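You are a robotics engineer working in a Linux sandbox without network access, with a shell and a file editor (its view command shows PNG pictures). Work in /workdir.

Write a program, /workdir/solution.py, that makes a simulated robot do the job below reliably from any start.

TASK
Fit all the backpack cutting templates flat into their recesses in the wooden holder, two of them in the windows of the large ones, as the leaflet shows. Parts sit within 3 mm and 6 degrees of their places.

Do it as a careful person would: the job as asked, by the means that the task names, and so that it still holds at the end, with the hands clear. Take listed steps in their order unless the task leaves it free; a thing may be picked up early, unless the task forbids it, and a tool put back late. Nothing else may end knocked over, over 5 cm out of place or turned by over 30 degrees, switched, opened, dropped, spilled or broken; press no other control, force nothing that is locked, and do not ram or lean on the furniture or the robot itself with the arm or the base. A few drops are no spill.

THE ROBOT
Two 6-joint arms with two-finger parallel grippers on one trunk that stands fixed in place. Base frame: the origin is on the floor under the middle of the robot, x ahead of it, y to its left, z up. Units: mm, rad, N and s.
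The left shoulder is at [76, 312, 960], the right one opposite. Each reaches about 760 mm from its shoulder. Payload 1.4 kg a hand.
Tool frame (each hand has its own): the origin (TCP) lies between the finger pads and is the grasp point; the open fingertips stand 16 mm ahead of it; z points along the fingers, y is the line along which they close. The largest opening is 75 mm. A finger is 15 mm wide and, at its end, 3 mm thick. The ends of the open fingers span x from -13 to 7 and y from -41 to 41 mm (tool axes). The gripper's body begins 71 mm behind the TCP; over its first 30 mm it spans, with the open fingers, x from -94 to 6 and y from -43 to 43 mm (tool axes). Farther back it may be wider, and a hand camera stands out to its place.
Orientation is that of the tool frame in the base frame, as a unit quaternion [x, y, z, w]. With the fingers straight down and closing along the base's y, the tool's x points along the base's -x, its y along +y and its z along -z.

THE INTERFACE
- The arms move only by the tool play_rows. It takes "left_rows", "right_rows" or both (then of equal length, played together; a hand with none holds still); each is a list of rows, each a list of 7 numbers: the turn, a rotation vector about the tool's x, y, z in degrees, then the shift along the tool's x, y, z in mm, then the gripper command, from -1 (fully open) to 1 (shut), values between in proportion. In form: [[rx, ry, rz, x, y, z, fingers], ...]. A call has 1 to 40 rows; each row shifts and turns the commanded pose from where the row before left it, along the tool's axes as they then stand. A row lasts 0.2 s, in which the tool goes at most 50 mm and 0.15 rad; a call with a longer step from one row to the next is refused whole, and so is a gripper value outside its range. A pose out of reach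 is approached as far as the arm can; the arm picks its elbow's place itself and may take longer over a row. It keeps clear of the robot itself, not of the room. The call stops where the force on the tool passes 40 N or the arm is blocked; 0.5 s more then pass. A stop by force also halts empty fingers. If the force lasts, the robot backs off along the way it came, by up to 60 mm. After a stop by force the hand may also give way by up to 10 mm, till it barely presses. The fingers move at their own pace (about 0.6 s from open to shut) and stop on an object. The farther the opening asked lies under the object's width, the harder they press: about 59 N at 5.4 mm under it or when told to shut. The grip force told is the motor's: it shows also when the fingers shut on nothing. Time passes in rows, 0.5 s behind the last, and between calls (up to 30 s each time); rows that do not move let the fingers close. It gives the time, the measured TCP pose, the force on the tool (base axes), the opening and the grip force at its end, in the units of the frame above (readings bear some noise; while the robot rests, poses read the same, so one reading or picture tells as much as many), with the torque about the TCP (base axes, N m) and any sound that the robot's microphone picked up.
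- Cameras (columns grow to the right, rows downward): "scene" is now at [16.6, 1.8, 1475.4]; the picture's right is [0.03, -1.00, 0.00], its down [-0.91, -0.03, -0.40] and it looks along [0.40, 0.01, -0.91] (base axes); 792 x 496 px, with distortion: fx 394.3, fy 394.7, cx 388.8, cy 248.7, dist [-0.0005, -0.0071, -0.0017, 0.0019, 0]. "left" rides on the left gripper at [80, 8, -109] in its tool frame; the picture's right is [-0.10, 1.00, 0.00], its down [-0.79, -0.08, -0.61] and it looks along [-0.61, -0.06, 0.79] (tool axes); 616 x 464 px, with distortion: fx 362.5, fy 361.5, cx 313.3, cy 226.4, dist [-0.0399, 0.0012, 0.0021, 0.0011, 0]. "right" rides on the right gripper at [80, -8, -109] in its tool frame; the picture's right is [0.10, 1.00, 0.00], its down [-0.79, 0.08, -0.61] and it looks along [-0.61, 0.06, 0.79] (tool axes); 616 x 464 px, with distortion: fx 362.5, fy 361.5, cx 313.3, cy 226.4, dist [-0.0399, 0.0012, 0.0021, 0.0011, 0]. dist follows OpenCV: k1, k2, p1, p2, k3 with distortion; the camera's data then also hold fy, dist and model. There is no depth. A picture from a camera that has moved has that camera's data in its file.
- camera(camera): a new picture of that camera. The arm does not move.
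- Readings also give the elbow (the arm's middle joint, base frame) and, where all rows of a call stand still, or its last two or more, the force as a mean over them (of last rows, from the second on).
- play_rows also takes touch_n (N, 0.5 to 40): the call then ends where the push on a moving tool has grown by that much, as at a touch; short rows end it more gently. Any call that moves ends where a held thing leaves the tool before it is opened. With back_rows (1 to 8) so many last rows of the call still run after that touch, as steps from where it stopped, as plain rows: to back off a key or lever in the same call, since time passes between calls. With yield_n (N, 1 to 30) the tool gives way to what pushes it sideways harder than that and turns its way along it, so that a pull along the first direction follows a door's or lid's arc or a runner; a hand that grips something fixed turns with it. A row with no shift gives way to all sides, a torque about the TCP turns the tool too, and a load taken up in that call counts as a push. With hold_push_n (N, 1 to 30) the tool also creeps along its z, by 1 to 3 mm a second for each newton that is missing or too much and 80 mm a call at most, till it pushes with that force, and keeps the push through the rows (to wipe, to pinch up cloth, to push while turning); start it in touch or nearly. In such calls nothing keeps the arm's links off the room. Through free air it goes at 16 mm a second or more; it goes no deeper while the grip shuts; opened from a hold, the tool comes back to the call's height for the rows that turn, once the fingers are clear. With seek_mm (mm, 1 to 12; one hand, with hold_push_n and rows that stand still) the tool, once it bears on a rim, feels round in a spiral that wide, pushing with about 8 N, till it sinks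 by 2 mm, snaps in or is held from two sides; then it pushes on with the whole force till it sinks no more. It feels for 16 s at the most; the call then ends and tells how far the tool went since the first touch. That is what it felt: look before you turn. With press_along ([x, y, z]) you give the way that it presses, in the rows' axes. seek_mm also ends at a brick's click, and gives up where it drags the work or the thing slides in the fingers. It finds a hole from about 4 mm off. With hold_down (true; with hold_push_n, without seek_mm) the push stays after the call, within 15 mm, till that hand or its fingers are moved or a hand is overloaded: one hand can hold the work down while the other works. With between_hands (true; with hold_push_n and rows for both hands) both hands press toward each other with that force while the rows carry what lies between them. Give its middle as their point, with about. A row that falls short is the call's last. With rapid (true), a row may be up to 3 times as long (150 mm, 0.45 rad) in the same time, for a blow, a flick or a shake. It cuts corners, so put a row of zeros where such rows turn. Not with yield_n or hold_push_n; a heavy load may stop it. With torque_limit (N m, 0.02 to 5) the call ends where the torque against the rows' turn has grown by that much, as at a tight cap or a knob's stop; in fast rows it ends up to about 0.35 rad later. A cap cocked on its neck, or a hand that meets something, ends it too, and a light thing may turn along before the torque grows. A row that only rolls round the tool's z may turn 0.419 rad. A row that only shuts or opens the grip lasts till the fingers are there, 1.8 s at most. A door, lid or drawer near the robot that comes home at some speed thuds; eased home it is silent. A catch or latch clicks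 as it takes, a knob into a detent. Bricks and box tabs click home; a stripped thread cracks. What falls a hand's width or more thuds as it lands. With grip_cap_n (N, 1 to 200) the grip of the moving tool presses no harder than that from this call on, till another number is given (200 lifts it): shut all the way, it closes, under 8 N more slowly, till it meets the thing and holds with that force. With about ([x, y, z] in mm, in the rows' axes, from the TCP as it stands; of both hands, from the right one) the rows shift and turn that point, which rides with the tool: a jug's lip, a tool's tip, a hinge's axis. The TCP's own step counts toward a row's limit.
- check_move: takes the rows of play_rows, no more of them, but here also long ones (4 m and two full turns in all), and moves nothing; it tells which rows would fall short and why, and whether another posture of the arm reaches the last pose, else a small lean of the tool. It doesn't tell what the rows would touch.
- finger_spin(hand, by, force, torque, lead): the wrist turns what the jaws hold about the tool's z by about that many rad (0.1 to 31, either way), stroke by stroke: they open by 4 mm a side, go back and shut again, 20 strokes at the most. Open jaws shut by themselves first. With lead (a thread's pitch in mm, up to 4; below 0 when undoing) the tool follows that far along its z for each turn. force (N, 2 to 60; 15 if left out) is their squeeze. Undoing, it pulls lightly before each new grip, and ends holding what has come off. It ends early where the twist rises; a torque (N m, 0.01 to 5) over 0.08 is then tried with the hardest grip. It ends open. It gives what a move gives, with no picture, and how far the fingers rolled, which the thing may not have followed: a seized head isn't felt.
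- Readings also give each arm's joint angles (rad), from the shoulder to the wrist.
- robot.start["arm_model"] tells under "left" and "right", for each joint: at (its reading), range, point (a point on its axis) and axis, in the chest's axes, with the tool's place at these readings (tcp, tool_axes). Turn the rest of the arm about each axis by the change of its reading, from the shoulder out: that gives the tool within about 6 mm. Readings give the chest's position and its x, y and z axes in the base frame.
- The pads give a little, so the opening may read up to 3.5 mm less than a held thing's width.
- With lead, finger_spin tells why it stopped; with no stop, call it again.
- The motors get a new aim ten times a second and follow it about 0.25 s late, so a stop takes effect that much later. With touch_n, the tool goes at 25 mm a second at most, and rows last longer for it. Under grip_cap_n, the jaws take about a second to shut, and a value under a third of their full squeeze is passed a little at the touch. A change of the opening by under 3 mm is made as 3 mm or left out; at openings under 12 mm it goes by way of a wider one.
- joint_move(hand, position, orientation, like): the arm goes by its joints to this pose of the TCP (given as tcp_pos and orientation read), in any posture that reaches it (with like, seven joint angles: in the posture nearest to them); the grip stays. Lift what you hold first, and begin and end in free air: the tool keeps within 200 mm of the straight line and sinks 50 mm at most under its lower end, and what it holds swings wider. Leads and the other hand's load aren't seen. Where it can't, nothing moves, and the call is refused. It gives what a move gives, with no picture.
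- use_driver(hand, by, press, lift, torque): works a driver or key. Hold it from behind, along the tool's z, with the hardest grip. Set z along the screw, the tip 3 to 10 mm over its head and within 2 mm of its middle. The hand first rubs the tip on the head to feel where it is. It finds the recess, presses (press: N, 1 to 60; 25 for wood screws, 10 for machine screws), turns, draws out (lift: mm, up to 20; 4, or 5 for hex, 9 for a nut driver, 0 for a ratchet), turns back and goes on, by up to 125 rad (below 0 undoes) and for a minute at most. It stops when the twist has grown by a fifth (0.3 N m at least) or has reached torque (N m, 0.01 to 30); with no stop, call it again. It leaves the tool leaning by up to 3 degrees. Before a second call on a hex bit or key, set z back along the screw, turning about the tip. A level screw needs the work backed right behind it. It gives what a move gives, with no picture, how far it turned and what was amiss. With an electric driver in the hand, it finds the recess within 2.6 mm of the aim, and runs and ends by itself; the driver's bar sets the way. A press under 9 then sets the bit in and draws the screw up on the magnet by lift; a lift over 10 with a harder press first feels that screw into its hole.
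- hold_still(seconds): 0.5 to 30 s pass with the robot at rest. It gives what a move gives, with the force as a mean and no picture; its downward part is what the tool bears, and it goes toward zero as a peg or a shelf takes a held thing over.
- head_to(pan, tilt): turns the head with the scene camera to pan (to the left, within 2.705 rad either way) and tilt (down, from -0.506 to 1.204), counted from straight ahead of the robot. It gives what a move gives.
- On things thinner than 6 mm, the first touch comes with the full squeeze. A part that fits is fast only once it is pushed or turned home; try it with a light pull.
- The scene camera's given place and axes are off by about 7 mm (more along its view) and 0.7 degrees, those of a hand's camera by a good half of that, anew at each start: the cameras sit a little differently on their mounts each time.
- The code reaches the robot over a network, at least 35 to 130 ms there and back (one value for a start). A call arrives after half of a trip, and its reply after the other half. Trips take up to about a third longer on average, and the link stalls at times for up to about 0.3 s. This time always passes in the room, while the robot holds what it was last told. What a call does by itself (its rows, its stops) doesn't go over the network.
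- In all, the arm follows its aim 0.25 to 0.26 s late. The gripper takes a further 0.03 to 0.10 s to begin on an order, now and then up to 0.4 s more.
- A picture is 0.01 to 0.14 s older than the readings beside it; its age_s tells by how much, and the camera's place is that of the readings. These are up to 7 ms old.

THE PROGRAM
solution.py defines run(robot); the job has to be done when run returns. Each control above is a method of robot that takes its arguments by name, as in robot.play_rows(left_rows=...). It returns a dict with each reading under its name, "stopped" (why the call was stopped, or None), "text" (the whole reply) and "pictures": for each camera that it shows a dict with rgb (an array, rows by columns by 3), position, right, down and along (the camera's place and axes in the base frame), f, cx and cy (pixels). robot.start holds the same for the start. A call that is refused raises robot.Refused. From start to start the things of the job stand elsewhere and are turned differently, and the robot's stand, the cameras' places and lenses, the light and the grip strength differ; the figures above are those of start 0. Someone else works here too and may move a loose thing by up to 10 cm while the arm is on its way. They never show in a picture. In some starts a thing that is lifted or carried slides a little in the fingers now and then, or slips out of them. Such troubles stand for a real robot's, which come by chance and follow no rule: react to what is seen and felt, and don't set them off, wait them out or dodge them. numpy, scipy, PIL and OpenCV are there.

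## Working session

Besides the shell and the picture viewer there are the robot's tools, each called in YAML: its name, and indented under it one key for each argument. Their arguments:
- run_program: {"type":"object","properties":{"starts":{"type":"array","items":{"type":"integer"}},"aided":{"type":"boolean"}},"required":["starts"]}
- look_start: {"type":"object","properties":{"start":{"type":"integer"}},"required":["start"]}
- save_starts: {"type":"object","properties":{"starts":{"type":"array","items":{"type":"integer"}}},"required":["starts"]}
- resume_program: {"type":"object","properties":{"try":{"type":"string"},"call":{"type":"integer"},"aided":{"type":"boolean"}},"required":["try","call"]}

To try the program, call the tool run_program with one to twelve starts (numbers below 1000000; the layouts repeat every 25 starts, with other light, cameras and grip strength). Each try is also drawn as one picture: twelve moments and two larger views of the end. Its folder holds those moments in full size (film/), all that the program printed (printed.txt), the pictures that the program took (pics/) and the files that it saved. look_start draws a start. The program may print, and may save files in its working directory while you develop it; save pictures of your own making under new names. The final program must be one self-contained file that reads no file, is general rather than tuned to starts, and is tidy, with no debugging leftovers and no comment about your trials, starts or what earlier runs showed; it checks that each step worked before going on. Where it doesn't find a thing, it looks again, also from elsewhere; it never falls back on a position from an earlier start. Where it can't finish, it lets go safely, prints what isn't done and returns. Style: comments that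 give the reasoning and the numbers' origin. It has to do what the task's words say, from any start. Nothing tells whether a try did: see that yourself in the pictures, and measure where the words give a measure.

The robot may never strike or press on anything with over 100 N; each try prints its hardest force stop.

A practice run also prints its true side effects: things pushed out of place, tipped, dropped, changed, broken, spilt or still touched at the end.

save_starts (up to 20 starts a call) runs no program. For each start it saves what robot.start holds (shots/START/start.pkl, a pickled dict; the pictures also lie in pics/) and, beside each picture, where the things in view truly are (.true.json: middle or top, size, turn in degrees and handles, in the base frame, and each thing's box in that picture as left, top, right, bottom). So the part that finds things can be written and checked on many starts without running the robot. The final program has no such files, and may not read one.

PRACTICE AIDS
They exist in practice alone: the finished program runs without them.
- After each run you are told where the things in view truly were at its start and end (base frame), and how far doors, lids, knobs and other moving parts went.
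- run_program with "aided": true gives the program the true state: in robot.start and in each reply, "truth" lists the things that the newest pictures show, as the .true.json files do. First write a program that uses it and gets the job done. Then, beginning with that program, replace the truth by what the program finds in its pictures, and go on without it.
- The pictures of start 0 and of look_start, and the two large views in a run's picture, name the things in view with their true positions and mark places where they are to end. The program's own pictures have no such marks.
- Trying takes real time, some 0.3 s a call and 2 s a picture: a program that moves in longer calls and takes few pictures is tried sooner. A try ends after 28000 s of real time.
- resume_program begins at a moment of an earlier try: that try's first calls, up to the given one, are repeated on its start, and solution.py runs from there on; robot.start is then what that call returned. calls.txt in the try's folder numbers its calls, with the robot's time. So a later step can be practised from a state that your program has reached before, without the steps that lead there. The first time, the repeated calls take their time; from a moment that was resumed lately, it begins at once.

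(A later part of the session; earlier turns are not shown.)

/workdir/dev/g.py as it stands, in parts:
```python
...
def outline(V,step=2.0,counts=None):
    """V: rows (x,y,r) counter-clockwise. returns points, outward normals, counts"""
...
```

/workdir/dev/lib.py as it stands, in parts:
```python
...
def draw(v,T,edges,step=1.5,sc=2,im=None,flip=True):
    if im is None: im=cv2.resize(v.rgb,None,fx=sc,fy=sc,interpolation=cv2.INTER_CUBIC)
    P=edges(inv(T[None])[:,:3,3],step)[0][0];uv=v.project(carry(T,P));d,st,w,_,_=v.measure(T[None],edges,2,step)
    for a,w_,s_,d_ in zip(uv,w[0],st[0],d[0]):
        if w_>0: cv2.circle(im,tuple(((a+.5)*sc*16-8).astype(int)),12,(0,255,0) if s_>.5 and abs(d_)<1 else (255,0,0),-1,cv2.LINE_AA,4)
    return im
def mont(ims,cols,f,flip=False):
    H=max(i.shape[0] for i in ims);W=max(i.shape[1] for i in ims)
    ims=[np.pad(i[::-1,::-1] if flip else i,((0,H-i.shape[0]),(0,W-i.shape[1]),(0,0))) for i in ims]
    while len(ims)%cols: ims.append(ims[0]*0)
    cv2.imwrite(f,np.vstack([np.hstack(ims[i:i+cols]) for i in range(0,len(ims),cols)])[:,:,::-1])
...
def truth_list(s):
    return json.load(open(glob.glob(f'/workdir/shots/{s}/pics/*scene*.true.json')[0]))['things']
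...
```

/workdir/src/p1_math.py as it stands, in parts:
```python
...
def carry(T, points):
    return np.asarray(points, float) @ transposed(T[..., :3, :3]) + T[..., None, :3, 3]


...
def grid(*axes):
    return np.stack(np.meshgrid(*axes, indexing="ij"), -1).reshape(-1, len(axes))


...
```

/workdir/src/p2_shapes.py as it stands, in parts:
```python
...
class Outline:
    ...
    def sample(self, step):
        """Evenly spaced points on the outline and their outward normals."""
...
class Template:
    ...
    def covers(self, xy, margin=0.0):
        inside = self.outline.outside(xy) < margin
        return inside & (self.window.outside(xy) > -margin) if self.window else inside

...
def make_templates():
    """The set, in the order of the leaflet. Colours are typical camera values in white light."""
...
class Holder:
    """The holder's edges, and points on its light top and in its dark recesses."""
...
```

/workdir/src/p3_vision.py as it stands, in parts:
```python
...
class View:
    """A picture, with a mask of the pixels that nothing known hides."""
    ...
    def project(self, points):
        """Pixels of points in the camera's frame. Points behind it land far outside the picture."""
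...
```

View /workdir/runs/011_start15/film.png

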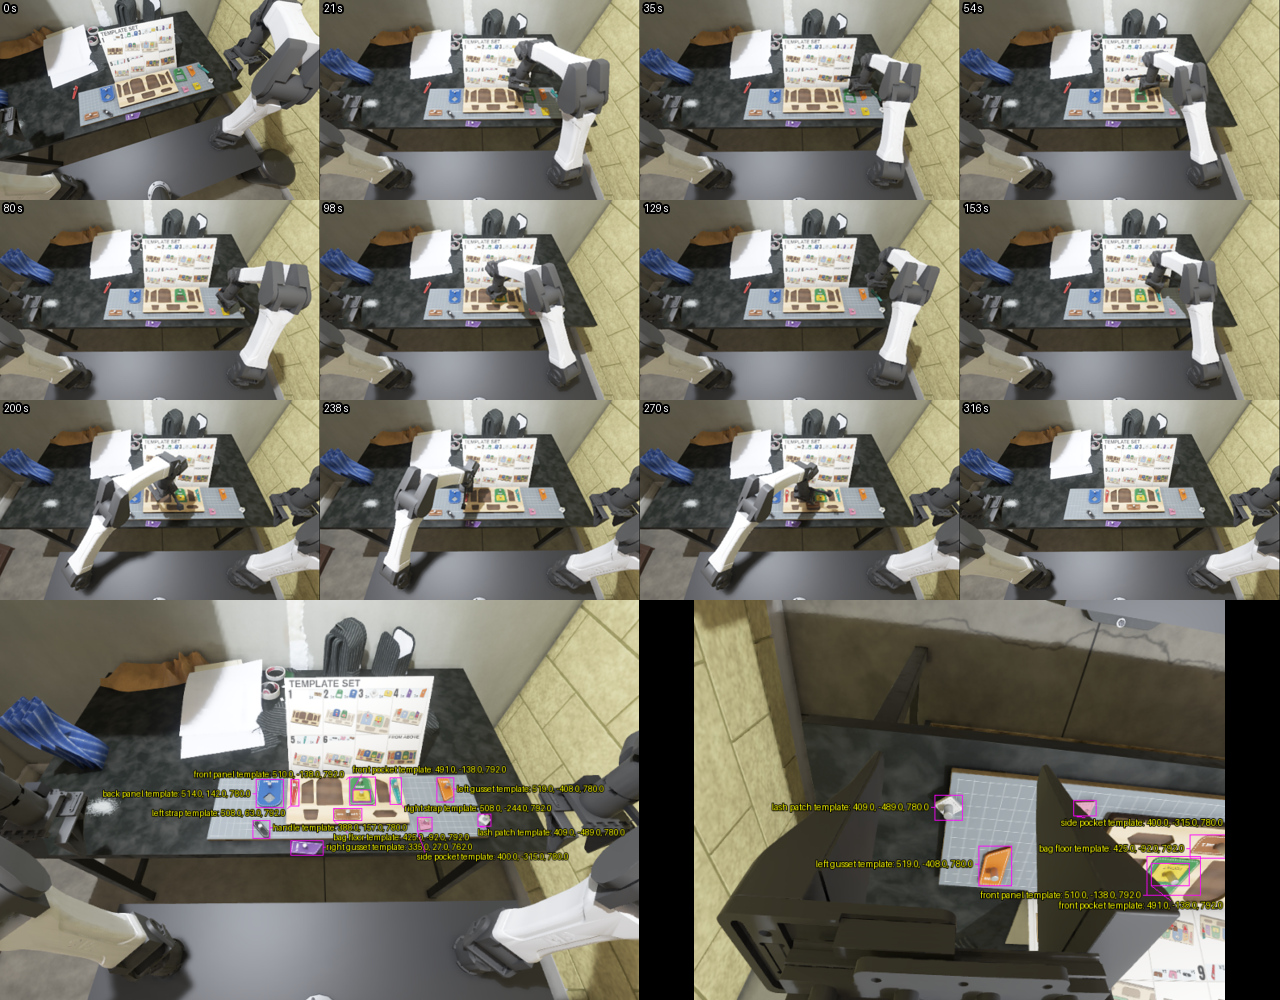

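```bash
cd /workdir; cat > dev/u7.py <<'E'
from lib import *
TS=make_templates();H=Holder(TS);N={t.name:t for t in TS}
log=pickle.load(open(sys.argv[1]+'/log.pkl','rb'));H.pose=log[0]['holder']
if len(sys.argv)==2:
    for i,e in enumerate(log): print(i,e['tag'],e.get('name'),end='; ')
    sys.exit()
out=[]
for i in map(int,sys.argv[2:]):
    e=log[i];v=View(e['pic']);im=None
    im=draw(v,e['T'],N[e['name']].edges,sc=3) 
    c=(v.project(carry(e['T'],N[e['name']].middle[None]))[0]*3).astype(int);x0,y0=np.clip(c-300,0,[616*3-600,464*3-600]);out.append(im[y0:y0+600,x0:x0+600])
mont(out,3,'v/a.png',True)
E
python3 dev/u7.py runs/011_start15;python3 dev/u7.py runs/011_start15 6 10 13 18 20 22 25 27 31
```

```text
0 scene None; 1 cal None; 2 cal None; 3 cal None; 4 cal None; 5 hover front panel; 6 down front panel; 7 lifted front panel; 8 over front panel; 9 low front panel; 10 low front panel; 11 touch front panel; 12 sought front panel; 13 end front panel; 14 hover front pocket; 15 down front pocket; 16 lifted front pocket; 17 over front pocket; 18 low front pocket; 19 low front pocket; 20 touch front pocket; 21 sought front pocket; 22 end front pocket; 23 hover right strap; 24 down right strap; 25 lifted right strap; 26 over right strap; 27 low right strap; 28 low right strap; 29 touch right strap; 30 sought right strap; 31 end right strap; 32 cal None; 33 cal None; 34 cal None; 35 cal None; 36 hover left strap; 37 down left strap; 38 lifted left strap; 39 over left strap; 40 low left strap; 41 low left strap; 42 touch left strap; 43 in left strap; 44 end left strap; 45 hover bag floor; 46 down bag floor; 47 lifted bag floor; 48 over bag floor; 49 low bag floor; 50 low bag floor; 51 touch bag floor; 52 sought bag floor; 53 end bag floor; 
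```

View /workdir/v/a.png

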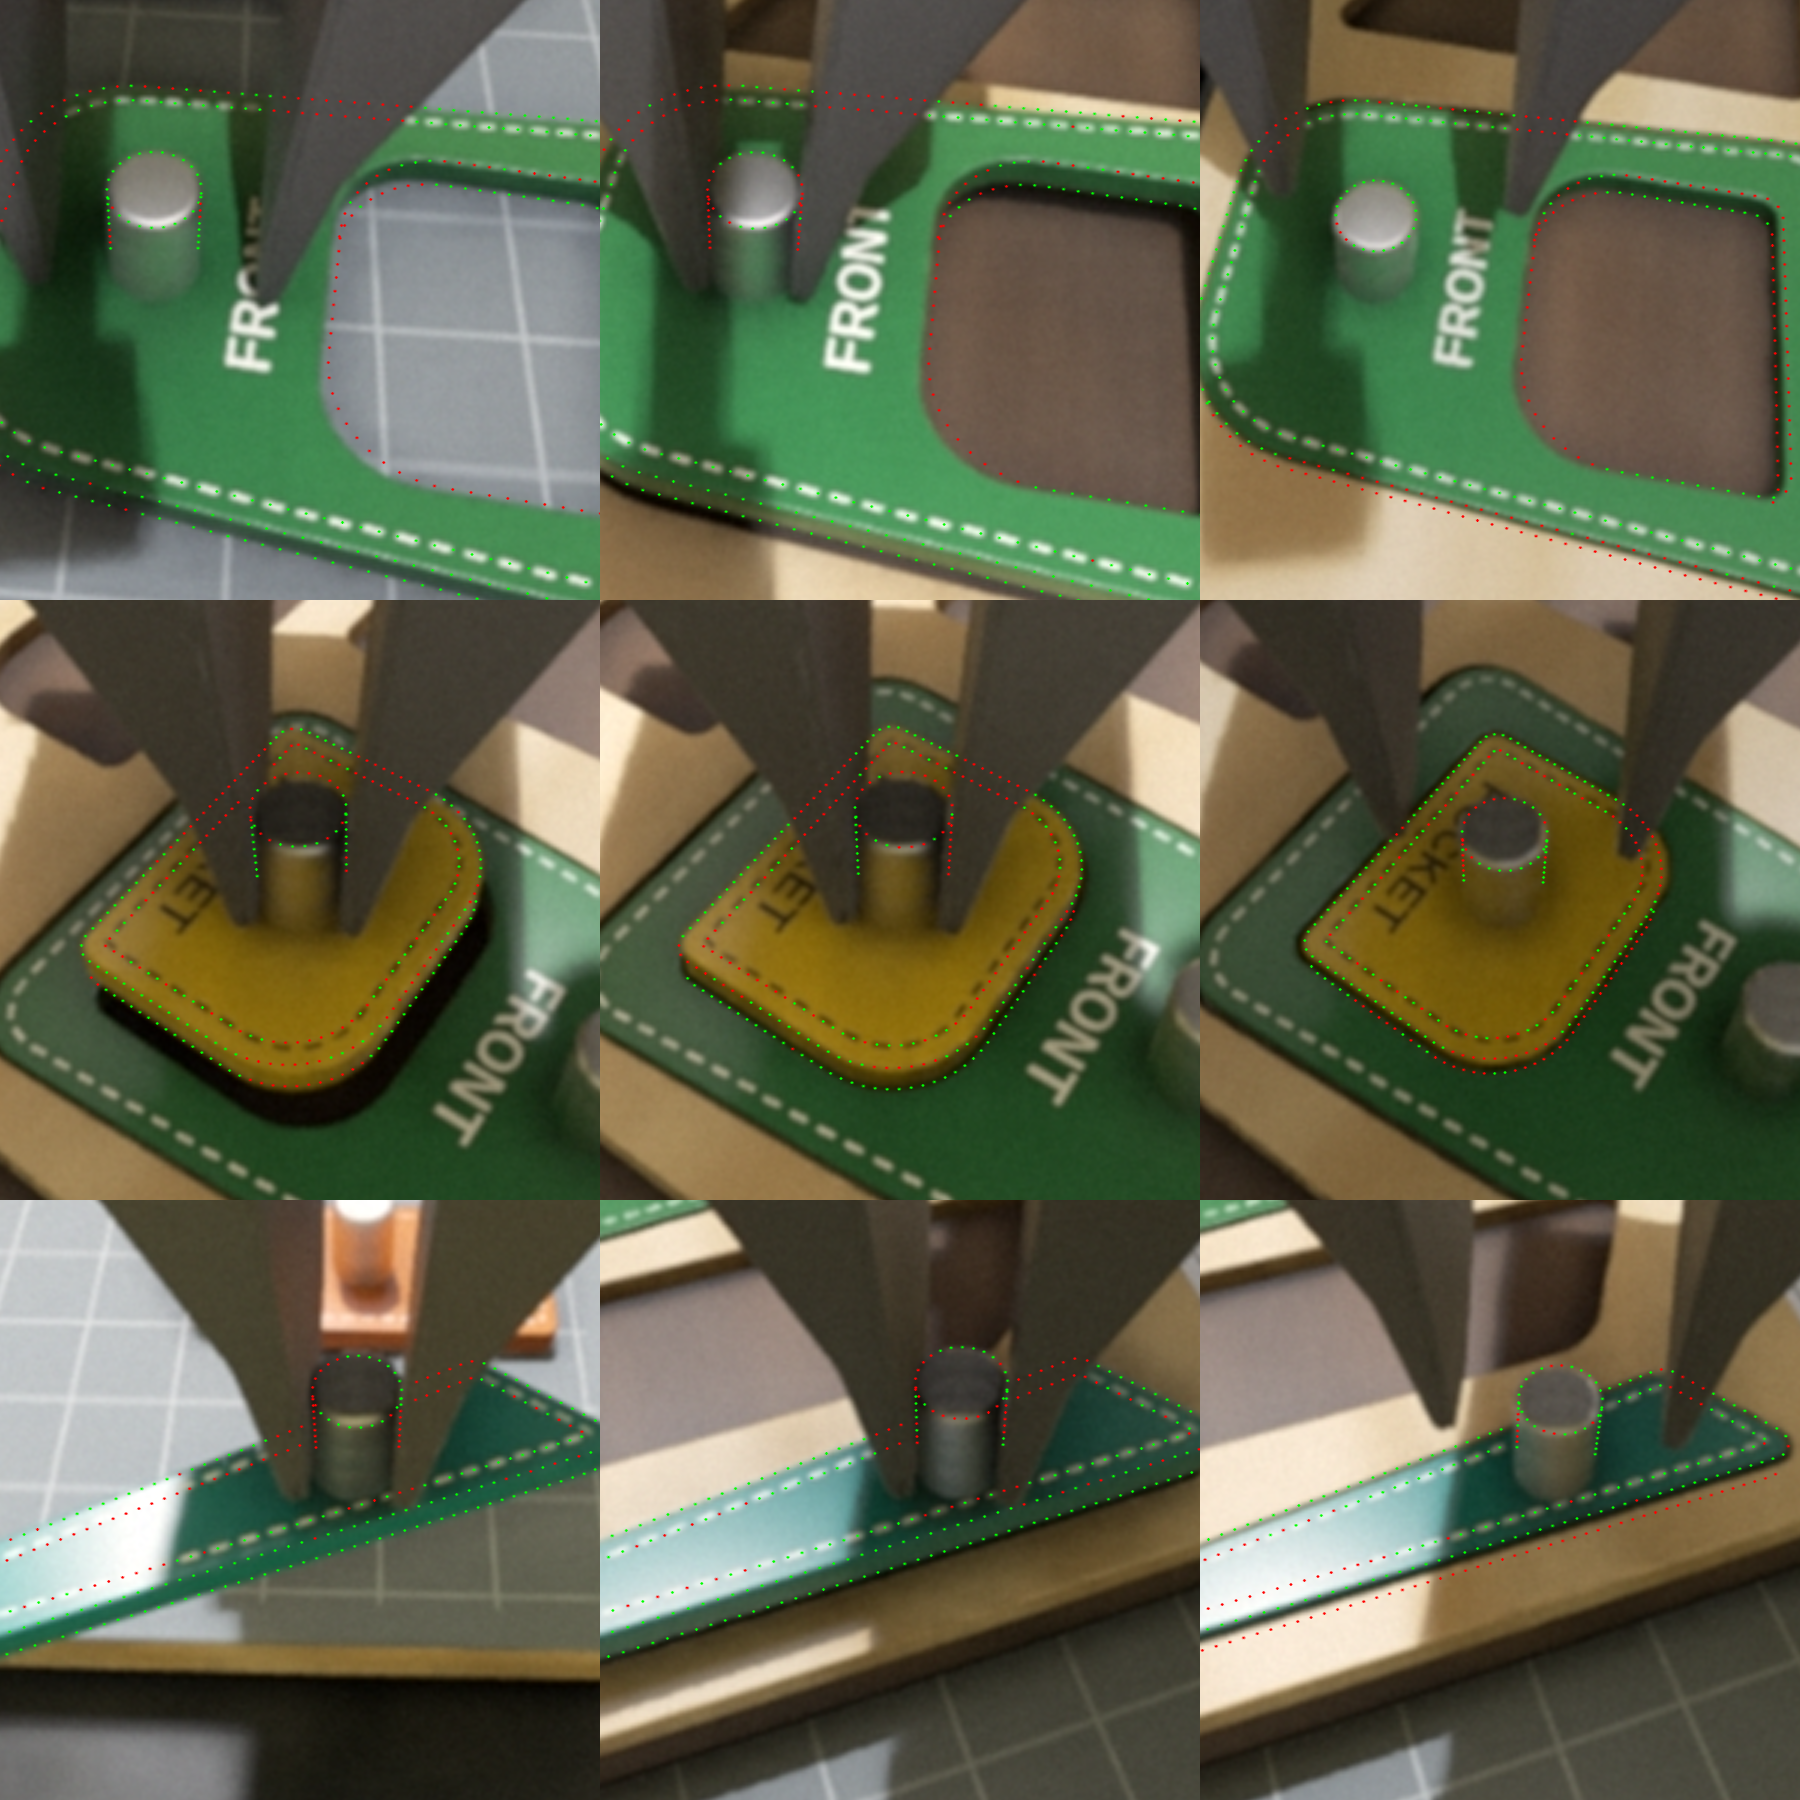

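```bash
cd /workdir; grep -n -B1 -A1 seek runs/011_start15/calls.txt | cut -c1-250; sed -n 1,30p runs/011_start15/calls.txt | cut -c1-150; grep -h -A30 "front pocket\|bag floor" shots/0/pics/000_scene.true.json | tr -d ' \n' | cut -c1-1500; python3 - <<'E'
import sys;sys.path.insert(0,'dev')
from lib import *
TS=make_templates()
for t in TS:
    q=[q for q in truth_list(15) if q['name'].startswith(t.name)][0];r=t.outline.sample(.1)[0];xy=grid(*[np.arange(-90,90,.25)+.125]*2);k=t.covers(xy)
    print(t.name,q['size'],r.max(0)-r.min(0),'centroid rel knob',xy[k].mean(0))
E
```

```text
1 1.0 s joint_move
2 1.8 s joint_move
3 3.1 s head_to
4 3.1 s camera
5 10.2 s play_rows
6 10.3 s camera
7 15.1 s play_rows
8 15.2 s camera
9 20.7 s play_rows
10 20.7 s camera
11 24.2 s play_rows
12 24.3 s camera
13 29.5 s play_rows
14 29.5 s camera
15 31.4 s play_rows
16 33.2 s play_rows
17 34.5 s play_rows
18 34.6 s camera
19 36.4 s play_rows
20 38.6 s play_rows
21 38.6 s camera
22 42.1 s play_rows
23 42.1 s camera
24 44.0 s play_rows
25 45.4 s play_rows
26 46.7 s play_rows
27 48.1 s play_rows
28 49.4 s play_rows
29 49.5 s camera
30 51.1 s play_rows
{"time_s":0.0,"things":[{"name":"backpaneltemplate","centre":[514.0,192.0,780.0],"size":[78.0,104.0,24.0],"yaw":90.0,"tilt":0,"foot_top_z":[768.0,792.0],"box":[290,150,330,193]},{"name":"frontpaneltemplate","centre":[514.0,-272.0,780.0],"size":[76.0,104.0,24.0],"yaw":-96.0,"tilt":0,"foot_top_z":[768.0,792.0],"box":[509,152,547,197]},{"name":"leftgussettemplate","centre":[519.0,-358.0,780.0],"size":[36.0,88.0,24.0],"yaw":90.0,"tilt":0,"foot_top_z":[768.0,792.0],"box":[557,153,580,190]},{"name":"rightgussettemplate","centre":[495.0,307.0,780.0],"size":[36.0,88.0,24.0],"yaw":70.0,"tilt":0,"foot_top_z":[768.0,792.0],"box":[242,159,272,198]},{"name":"leftstraptemplate","centre":[588.0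,375.0,762.0],"size":[22.0,97.0,24.0],"yaw":83.0,"tilt":0,"foot_top_z":[750.0,774.0],"box":[225,130,245,166]},{"name":"rightstraptemplate","centre":[515.0,-418.0,780.0],"size":[22.0,97.0,24.0],"yaw":90.0,"tilt":0,"foot_top_z":[768.0,792.0],"box":[588,154,607,194]},{"name":"bagfloortemplate","centre":[366.0,303.0,780.0],"size":[78.0,38.0,24.0],"yaw":28.0,"tilt":0,"foot_top_z":[768.0,792.0],"box":[232,215,261,252]},{"name":"sidepockettemplate","centre":[342.0,-225.0,770.0],"size":[43.0,34.0,24.0],"yaw":90.0,"tilt":44,"foot_top_z":[749.0,790.0],"box":[501,237,523,254]},{"name":"handletemplate","centre":[398.0,211.0,780.0],"size":[70.0,22.0,24.0],"yaw":96.0,"tilt":0,"foot_top_z":[768.0,792.0],"box":[277,211,312,225]},{"name":"frontpockettemplate","centre":[367.0,-354.0,780.0],"size":[50.0,40.0,24.0],"yaw"
front panel [76.0, 104.0, 24.0] [ 76.4 104. ] centroid rel knob [ -0.01 -21.37]
back panel [78.0, 104.0, 24.0] [ 78. 104.] centroid rel knob [ 0.  15.9]
lash patch [34.0, 34.0, 24.0] [33.93 33.93] centroid rel knob [-0.  0.]
front pocket [50.0, 40.0, 24.0] [50. 40.] centroid rel knob [ 0.   -0.81]
left gusset [36.0, 88.0, 24.0] [36.   87.84] centroid rel knob [0.76 1.01]
right gusset [36.0, 88.0, 24.0] [36.   87.84] centroid rel knob [-0.76  1.01]
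left strap [22.0, 97.0, 24.0] [21.83 97.11] centroid rel knob [-1.18 -9.85]
right strap [22.0, 97.0, 24.0] [21.83 97.11] centroid rel knob [ 1.2  -9.83]
handle [70.0, 22.0, 24.0] [70.59 22.  ] centroid rel knob [0. 0.]
side pocket [43.0, 34.0, 24.0] [43.37 34.  ] centroid rel knob [-0.    0.94]
bag floor [78.0, 38.0, 24.0] [78. 38.] centroid rel knob [0.   0.44]
```

```bash
cd /workdir; ls; wc -l src/*.py dev/*.py; cat src/p1_math.py src/p2_shapes.py
```

```text
all_truth.txt
dev
pics
runs
shots
solution.py
src
start0
v
  134 src/p1_math.py
  210 src/p2_shapes.py
  168 src/p3_vision.py
   65 src/p4_room.py
  175 src/p5_arm.py
    8 dev/crop.py
    3 dev/dump.py
   39 dev/e2.py
   15 dev/e3.py
   54 dev/f.py
   31 dev/g.py
   72 dev/hb.py
   48 dev/k.py
   15 dev/kin0.py
   25 dev/lib.py
   13 dev/mont.py
    9 dev/t1.py
   26 dev/t10.py
   17 dev/t11.py
   13 dev/t12.py
   10 dev/t13.py
   21 dev/t14.py
   60 dev/t15.py
    8 dev/t2.py
   20 dev/t3.py
   12 dev/t4.py
   10 dev/t5.py
   15 dev/t6.py
   16 dev/t7.py
   21 dev/t8.py
   32 dev/t9.py
   19 dev/u1.py
   19 dev/u2.py
   10 dev/u3.py
   18 dev/u4.py
    6 dev/u5.py
    3 dev/u6.py
   12 dev/u7.py
   25 dev/x1.py
  109 dev/x2.py
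   25 dev/xb.py
 1611 total
"""Fit the eleven backpack templates into the wooden holder, in the order of the leaflet.

Lengths are mm and angles rad. A pose is a 4x4 matrix; most helpers also take stacks of them.
"""
import cv2
import numpy as np
from scipy.spatial import ConvexHull
from scipy.spatial.transform import Rotation

DEG = np.pi / 180
RNG = np.random.default_rng(1)


# ---------------------------------------------------------------------------------------- poses

def rot(axis, angle):
    angle = np.asarray(angle, float)
    T = np.zeros(angle.shape + (4, 4))
    i, j = (axis + 1) % 3, (axis + 2) % 3
    T[..., axis, axis] = T[..., 3, 3] = 1
    T[..., i, i] = T[..., j, j] = np.cos(angle)
    T[..., j, i] = np.sin(angle)
    T[..., i, j] = -np.sin(angle)
    return T


def shift(*p):
    p = np.asarray(p[0], float) if len(p) == 1 else np.stack(np.broadcast_arrays(*p), -1)
    T = np.zeros(p.shape[:-1] + (4, 4)) + np.eye(4)
    T[..., :3, 3] = p
    return T


def transposed(M):
    return np.swapaxes(M, -1, -2)


def inv(T):
    out = np.zeros_like(T)
    out[..., :3, :3] = transposed(T[..., :3, :3])
    out[..., :3, 3:] = -out[..., :3, :3] @ T[..., :3, 3:]
    out[..., 3, 3] = 1
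    return out


def to_pose(v):
    """Shift and rotation vector (six numbers) as a pose."""
    v = np.asarray(v, float)
    T = shift(v[..., :3])
    T[..., :3, :3] = Rotation.from_rotvec(v[..., 3:].reshape(-1, 3)).as_matrix().reshape(v.shape[:-1] + (3, 3))
    return T


def to_six(T):
    turn = Rotation.from_matrix(T[..., :3, :3].reshape(-1, 3, 3)).as_rotvec().reshape(T.shape[:-2] + (3,))
    return np.concatenate([T[..., :3, 3], turn], -1)


def carry(T, points):
    return np.asarray(points, float) @ transposed(T[..., :3, :3]) + T[..., None, :3, 3]


def norm(v):
    return np.linalg.norm(v, axis=-1)


def unit(v):
    return v / (norm(v)[..., None] + 1e-9)


def at_height(xy, z):
    return np.concatenate([xy, np.zeros(xy.shape[:-1] + (1,)) + z], -1)


def heading(T):
    return np.arctan2(T[..., 1, 0] - T[..., 0, 1], T[..., 0, 0] + T[..., 1, 1])


def lean(T):
    """Angle between a pose's z and the vertical."""
    return np.arccos(np.clip(T[..., 2, 2], -1, 1))


def spread(mm, degrees):
    """Standard deviations of a pose's six numbers; each argument is one value or three."""
    return np.r_[np.ones(3) * mm, np.ones(3) * degrees * DEG]


def grid(*axes):
    return np.stack(np.meshgrid(*axes, indexing="ij"), -1).reshape(-1, len(axes))


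# ----------------------------------------------------------------------------------- kinematics
# Link lengths and joint ranges are those of robot.start["arm_model"]. The third reading of each
# arm is a fixed joint and is left out. The right arm (side -1) mirrors the left (side +1).

JOINT_LOW = np.array([-2.583, -1.536, 0.035, -1.536, 0.035, -2.059])
JOINT_HIGH = np.array([3.019, 2.059, 3.054, 1.536, 3.107, 2.059])
UPPER_ARM, FOREARM, WRIST_DROP = 264.0, np.array([245.0, 0.0, 60.0]), 74.0
WRIST_TO_TCP = np.array([-44.0, 0.0, -166.35])


def shoulder(side):
    return np.array([60.0, 300.0 * side, 960.0])


def forward(side, q):
    quarter = np.pi / 2
    return (shift(shoulder(side)) @ rot(2, -side * q[..., 0]) @ shift(20, 0, 0) @ rot(1, q[..., 1])
            @ shift(0, 0, UPPER_ARM) @ rot(1, q[..., 2] - quarter) @ shift(FOREARM)
            @ rot(1, q[..., 3] - quarter) @ shift(0, 0, -WRIST_DROP) @ rot(0, side * (q[..., 4] - quarter))
            @ rot(2, side * q[..., 5]) @ shift(WRIST_TO_TCP) @ rot(1, np.pi))


def backward(side, T):
    """Joint angles (elbow up) for tool poses, and how far in rad they are from any limit."""
    flange = T @ rot(1, np.pi)
    wrist = flange[..., :3, 3] - flange[..., :3, :3] @ WRIST_TO_TCP - shoulder(side)
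    azimuth = np.arctan2(wrist[..., 1], wrist[..., 0])
    R = rot(2, -azimuth) @ flange
    pitch = np.arctan2(R[..., 0, 2], R[..., 2, 2])
    swing = -np.arcsin(np.clip(R[..., 1, 2], -1, 1))
    roll = np.arctan2(R[..., 1, 0], R[..., 1, 1])
    out = norm(wrist[..., :2]) - 20 + WRIST_DROP * np.sin(pitch)
    up = wrist[..., 2] + WRIST_DROP * np.cos(pitch)
    fore = norm(FOREARM)
    bend = np.arccos(np.clip((out ** 2 + up ** 2 - UPPER_ARM ** 2 - fore ** 2) / (2 * UPPER_ARM * fore), -1, 1))
    lift = np.arctan2(out, up) - np.arctan2(fore * np.sin(bend), UPPER_ARM + fore * np.cos(bend))
    elbow = bend + np.arctan2(FOREARM[2], FOREARM[0])
    q = np.stack([-side * azimuth, lift, elbow, pitch + np.pi - lift - elbow,
                  side * swing + np.pi / 2, side * roll], -1)
    # A bend under 0.25 rad counts as stretched: there the elbow no longer changes the reach.
    return q, np.minimum(np.minimum(q - JOINT_LOW, JOINT_HIGH - q).min(-1), (bend - 0.25) / 2)


# --------------------------------------------------------------------------------------- shapes
# All sizes were measured in close pictures of the set. An outline is a list of corners
# (x, y, radius), counter-clockwise. The holder's frame has its origin in the middle of its top
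# face, x along its length and y toward the row of tall recesses.

PLATE, KNOB_TOP, KNOB_RADIUS = 6.0, 24.0, 6.0   # the recesses are as deep as a plate is thick
GAP = 0.72                                      # between a template and the wall of its recess
STITCH_INSET = 3.0
HOLDER_OUTLINE = [(-176, -88, 6), (176, -88, 6), (176, 88, 6), (-176, 88, 6)]
BOARD_OUTLINE = [(-400, -110, 0.1), (400, -110, 0.1), (400, 110, 0.1), (-400, 110, 0.1)]
HOLDER_HEIGHT, BOARD_HEIGHT = 18.0, 18.0

# What a point of a model looks like across its edge.
FALLING, ANY_STEP, LIGHT_LINE, DARK_LINE = range(4)


class Outline:
    """A convex polygon with rounded corners."""

    def __init__(self, corners, grow=0.0):
        corners = np.array(corners, float)
        self.along = unit(np.roll(corners[:, :2], -1, 0) - corners[:, :2])
        self.out = np.c_[self.along[:, 1], -self.along[:, 0]]
        before = np.roll(self.out, 1, 0)
        mitre = (before + self.out) / (1 + (before * self.out).sum(1))[:, None]
        self.radius = np.maximum(corners[:, 2] + grow, 0.01)
        self.centre = corners[:, :2] + (grow - self.radius)[:, None] * mitre
        fine, normal = self.sample(1.5)
        self.normals, first = np.unique(normal.round(3), axis=0, return_index=True)
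        self.limits = (fine[first] * self.normals).sum(1)

    def sample(self, step):
        """Evenly spaced points on the outline and their outward normals."""
        angle = np.unwrap(np.arctan2(*np.r_[self.out[-1:], self.out].T[::-1]))
        ends = np.c_[angle[:-1], angle[1:]]
        sides = ((np.roll(self.centre, -1, 0) - self.centre) * self.along).sum(1)
        run = np.r_[0, np.cumsum(np.c_[self.radius * np.diff(angle), np.maximum(sides, 1e-6)].ravel())]
        count = max(8, round(run[-1] / step))
        s = (np.arange(count) + 0.5) * run[-1] / count
        piece = np.searchsorted(run, s) - 1
        i, straight = piece // 2, piece % 2
        a = np.interp(s, run, np.r_[ends.ravel(), angle[-1]])
        normal = np.c_[np.cos(a), np.sin(a)]
        slide = straight * (s - run[piece])
        return self.centre[i] + self.radius[i, None] * normal + slide[:, None] * self.along[i], normal

    def outside(self, xy):
        """Distance from the outline, below zero inside it."""
        return (xy @ self.normals.T - self.limits).max(-1)


def moved(corners, dx, dy):
    return [(x + dx, y + dy, r) for x, y, r in corners]


def mirrored(corners):
    return [(-x, y, r) for x, y, r in corners[::-1]]


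def tangents(normal):
    return at_height(np.stack([-normal[..., 1], normal[..., 0]], -1), 0)


def joined(count, pieces):
    """Stack pieces (points, directions, kind, weights) of an edge model for `count` poses."""
    sizes = [p[0].shape[-2] for p in pieces]
    points, directions = (np.concatenate([np.broadcast_to(p[k], (count, n, 3)) for p, n in zip(pieces, sizes)], 1)
                          for k in (0, 1))
    weights = np.concatenate([np.broadcast_to(p[3], (count, n)) for p, n in zip(pieces, sizes)], 1)
    return points, directions, np.repeat([p[2] for p in pieces], sizes), weights.astype(float)


class Template:
    """One template. Its frame lies on its underside, with z along the knob."""

    def __init__(self, name, colour, corners, knob, slot, window=None, turns=1, stitch=LIGHT_LINE, host=None):
        self.name, self.colour, self.turns, self.stitch_kind, self.host = name, np.array(colour), turns, stitch, host
        self.corners = moved(corners, -knob[0], -knob[1])
        self.outline = Outline(self.corners)
        self.stitch = Outline(self.corners, -STITCH_INSET)
        self.window = window and Outline(moved(window, -knob[0], -knob[1]), GAP)
        self.seat = shift(slot[0] + knob[0], slot[1] + knob[1], -PLATE)
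        self.recess = Outline(moved(corners, *slot), GAP)
        xy = grid(*[np.arange(-80, 80, 3.0) + 1.5] * 2)
        self.face = xy[self.covers(xy)]
        self.middle = np.r_[self.face.mean(0), PLATE / 2]
        self.rim = self.outline.sample(3)[0]
        self.size = norm(self.rim - self.middle[:2]).max()
        ring = KNOB_RADIUS * rot(2, np.arange(12) * np.pi / 6)[:, :2, 0]
        self.plate_points = np.r_[at_height(self.rim, 0), at_height(self.rim, PLATE)]
        self.knob_points = np.concatenate([at_height(ring, z) for z in (PLATE, 12, 18, KNOB_TOP)])
        self.points = np.r_[self.plate_points, self.knob_points]
        self.samples = {}
        self.pose = None      # where it was last seen or put, in the world
        self.seated = False

    def covers(self, xy, margin=0.0):
        inside = self.outline.outside(xy) < margin
        return inside & (self.window.outside(xy) > -margin) if self.window else inside

    def edges(self, eye, step):
        """The edges that show from each of the points `eye`, given in the template's frame."""
        if step not in self.samples:
            spacing = step * np.sqrt(self.size / 30)
            rims = [self.outline.sample(spacing)]
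            if self.window:
                xy, normal = self.window.sample(spacing)
                rims.append((xy, -normal))
            ring = rot(2, np.linspace(0, 2 * np.pi, max(8, round(38 / step)), endpoint=False))[:, :2, 0]
            self.samples[step] = [np.concatenate(a) for a in zip(*rims)], self.stitch.sample(spacing), ring
        (rim, out), (seam, seam_out), ring = self.samples[step]
        height = eye[:, 2:]
        facing = ((eye[:, None, :2] - rim) * out).sum(-1) > 0
        above, below = height > PLATE, height < 0
        across = tangents(unit(eye[:, None, :2]))[..., :2] * KNOB_RADIUS
        levels = np.arange(PLATE + 4, KNOB_TOP - 1, step)[:, None]
        flanks = np.concatenate([at_height(s * across + 0 * levels, levels) for s in (1, -1)], 1)
        # An edge against the background always shows; one between two faces only in some light.
        points, directions, kinds, weights = joined(len(eye), [
            (at_height(rim, PLATE), tangents(out), ANY_STEP, np.where(above & facing, 0.3, above | facing)),
            (at_height(rim, 0), tangents(out), ANY_STEP, np.where(below & facing, 0.3, below | facing)),
            (at_height(seam, PLATE), tangents(seam_out), self.stitch_kind, unit(eye)[:, 2:] > 0.25),
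            (at_height(ring * KNOB_RADIUS, KNOB_TOP - 0.2), tangents(ring), ANY_STEP,
             0.6 * ((height > KNOB_TOP) | (eye[:, :2] @ ring.T > 0))),
            (flanks, np.array([0, 0, 1.0]), ANY_STEP, 0.6 * (np.abs(unit(eye)[:, 2:]) < 0.9))])
        sight = unit(eye[:, None] - points)
        on_knob = points[..., 2] > PLATE + 1
        nearest = -(points[..., :2] * sight[..., :2]).sum(-1) / (norm(sight[..., :2]) ** 2 + 1e-6)
        nearest = np.clip(nearest, 0, (KNOB_TOP + 1 - points[..., 2]) / np.maximum(sight[..., 2], 1e-3))
        passing = points + nearest[..., None] * sight
        behind_knob = ~on_knob & (norm(passing[..., :2]) < KNOB_RADIUS + 1) & (passing[..., 2] > PLATE - 1)
        weights[behind_knob] = 0
        if (height < PLATE).any():
            down = (PLATE / 2 - points[..., 2]) / np.minimum(sight[..., 2], -1e-3)
            crossing = (points + down[..., None] * sight)[on_knob][:, :2]
            weights[on_knob] *= ~self.covers(crossing, 1.5)
        return points, directions, kinds, weights


def make_templates():
    """The set, in the order of the leaflet. Colours are typical camera values in white light."""
    gusset = [(-18, -45, 3), (18, -45, 3), (18, 45, 3), (-18, 24.5, 8)]
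    strap = [(-11, -50, 3), (2, -50, 3), (11, 34, 3), (-11, 50, 3)]
    patch = [(0, -18, 2.5), (18, 0, 2.5), (0, 18, 2.5), (-18, 0, 2.5)]
    pocket = [(-25, -20, 3), (25, -20, 3), (25, 20, 15), (-25, 20, 15)]
    front = Template("front panel", (60, 150, 70), [(-39, -52, 10), (39, -52, 10), (31, 52, 20), (-31, 52, 20)],
                     (0, 26), (48, 26), window=moved(pocket, 0, -20))
    back = Template("back panel", (55, 105, 190), [(-39, -52, 3), (39, -52, 3), (39, 52, 26), (-39, 52, 26)],
                    (0, -20), (-48, 26), window=moved(patch, 0, 22))
    return [
        front, back,
        Template("lash patch", (225, 225, 220), patch, (0, 0), (-48, 48), turns=4, stitch=DARK_LINE, host=back),
        Template("front pocket", (230, 200, 55), pocket, (0, 0), (48, 6), stitch=DARK_LINE, host=front),
        Template("left gusset", (230, 135, 40), gusset, (0, -6), (-115, 26)),
        Template("right gusset", (135, 80, 175), mirrored(gusset), (0, -6), (115, 26)),
        Template("left strap", (205, 55, 50), strap, (-1, 10), (-154, 26)),
        Template("right strap", (35, 155, 150), mirrored(strap), (1, 10), (154, 26)),
        Template("handle", (50, 50, 52), [(-26, -11, 2), (26, -11, 2), (36, 0, 2), (26, 11, 2), (-26, 11, 2),
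                                          (-36, 0, 2)], (0, 0), (110, -58), turns=2),
        Template("side pocket", (230, 135, 170), [(-17, -17, 8), (17, -17, 8), (22, 17, 2), (-22, 17, 2)],
                 (0, 0), (-105, -58), stitch=DARK_LINE),
        Template("bag floor", (150, 95, 55), [(-39, -19, 14), (39, -19, 14), (39, 19, 3), (-39, 19, 3)],
                 (0, 0), (0, -58))]


class Holder:
    """The holder's edges, and points on its light top and in its dark recesses."""

    def __init__(self, templates):
        self.outline = Outline(HOLDER_OUTLINE)
        self.cut = [t for t in templates if not t.host]
        xy = grid(np.arange(-173, 174, 7.2), np.arange(-84, 85, 7.0))
        distance = np.min([t.recess.outside(xy) for t in self.cut], 0)
        clear = np.abs(distance) > 1.5
        self.face, self.shade = at_height(xy[clear], 0), np.sign(distance[clear])
        self.pose = None

    def edges(self, eye, step):
        xy, out = self.outline.sample(step)
        facing = ((eye[:, None, :2] - xy) * out).sum(-1) > 0
        pieces = [(at_height(xy, 0), tangents(out), ANY_STEP, np.where(facing, 0.3, 0.7))]
        for t in self.cut:
            xy, out = t.recess.sample(step)
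            wall_hidden = ((eye[:, None, :2] - xy) * out).sum(-1) > 0
            pieces.append((at_height(xy, 0), tangents(out), FALLING, np.where(wall_hidden, 1.0, 0.5)))
        return joined(len(eye), pieces)


# One finger in the tool frame, with y counted from its pad. The first list follows its outline
# as the hand camera sees it; the others are hulls of its lower and upper half.
FINGER_OUTLINE = np.array([(7.2, 22.15, -46.3), (7.0, 7.45, -10.5), (7.1, 2.53, 16.8), (6.4, 0.07, 16.2),
                           (-3.8, 0.1, 16.3), (-16.4, 0, 1.5), (-41.5, 1.6, -26.5)])
FINGER_WAIST = [(x, y, -10.5) for x in (7, -28) for y in (0, 7.5)]
FINGER_HULLS = [np.array(FINGER_WAIST + [(x, y, 16.5) for x in (7, -4.2) for y in (0, 2.6)]),
                np.array(FINGER_WAIST + [(7, 22.5, -46), (7, 25.5, -56), (7, 25, -66), (7, 0, -66), (-56, 0, -36),
                                         (-94, 0, -53), (-94, 25, -60)])]


def both_fingers(points, opening):
    return [(points + [0, opening / 2, 0]) * [1, side, 1] for side in (1, -1)]


def finger_edges(opening):
    pieces = []
    for line in both_fingers(FINGER_OUTLINE, opening):
        for a, b, count in zip(line, line[1:], (24, 14, 2, 5, 10, 14)):
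            pieces.append((np.linspace(a, b, count + 2)[1:-1], unit(b - a), ANY_STEP, 1))
    return lambda eye, step: joined(len(eye), pieces)
```

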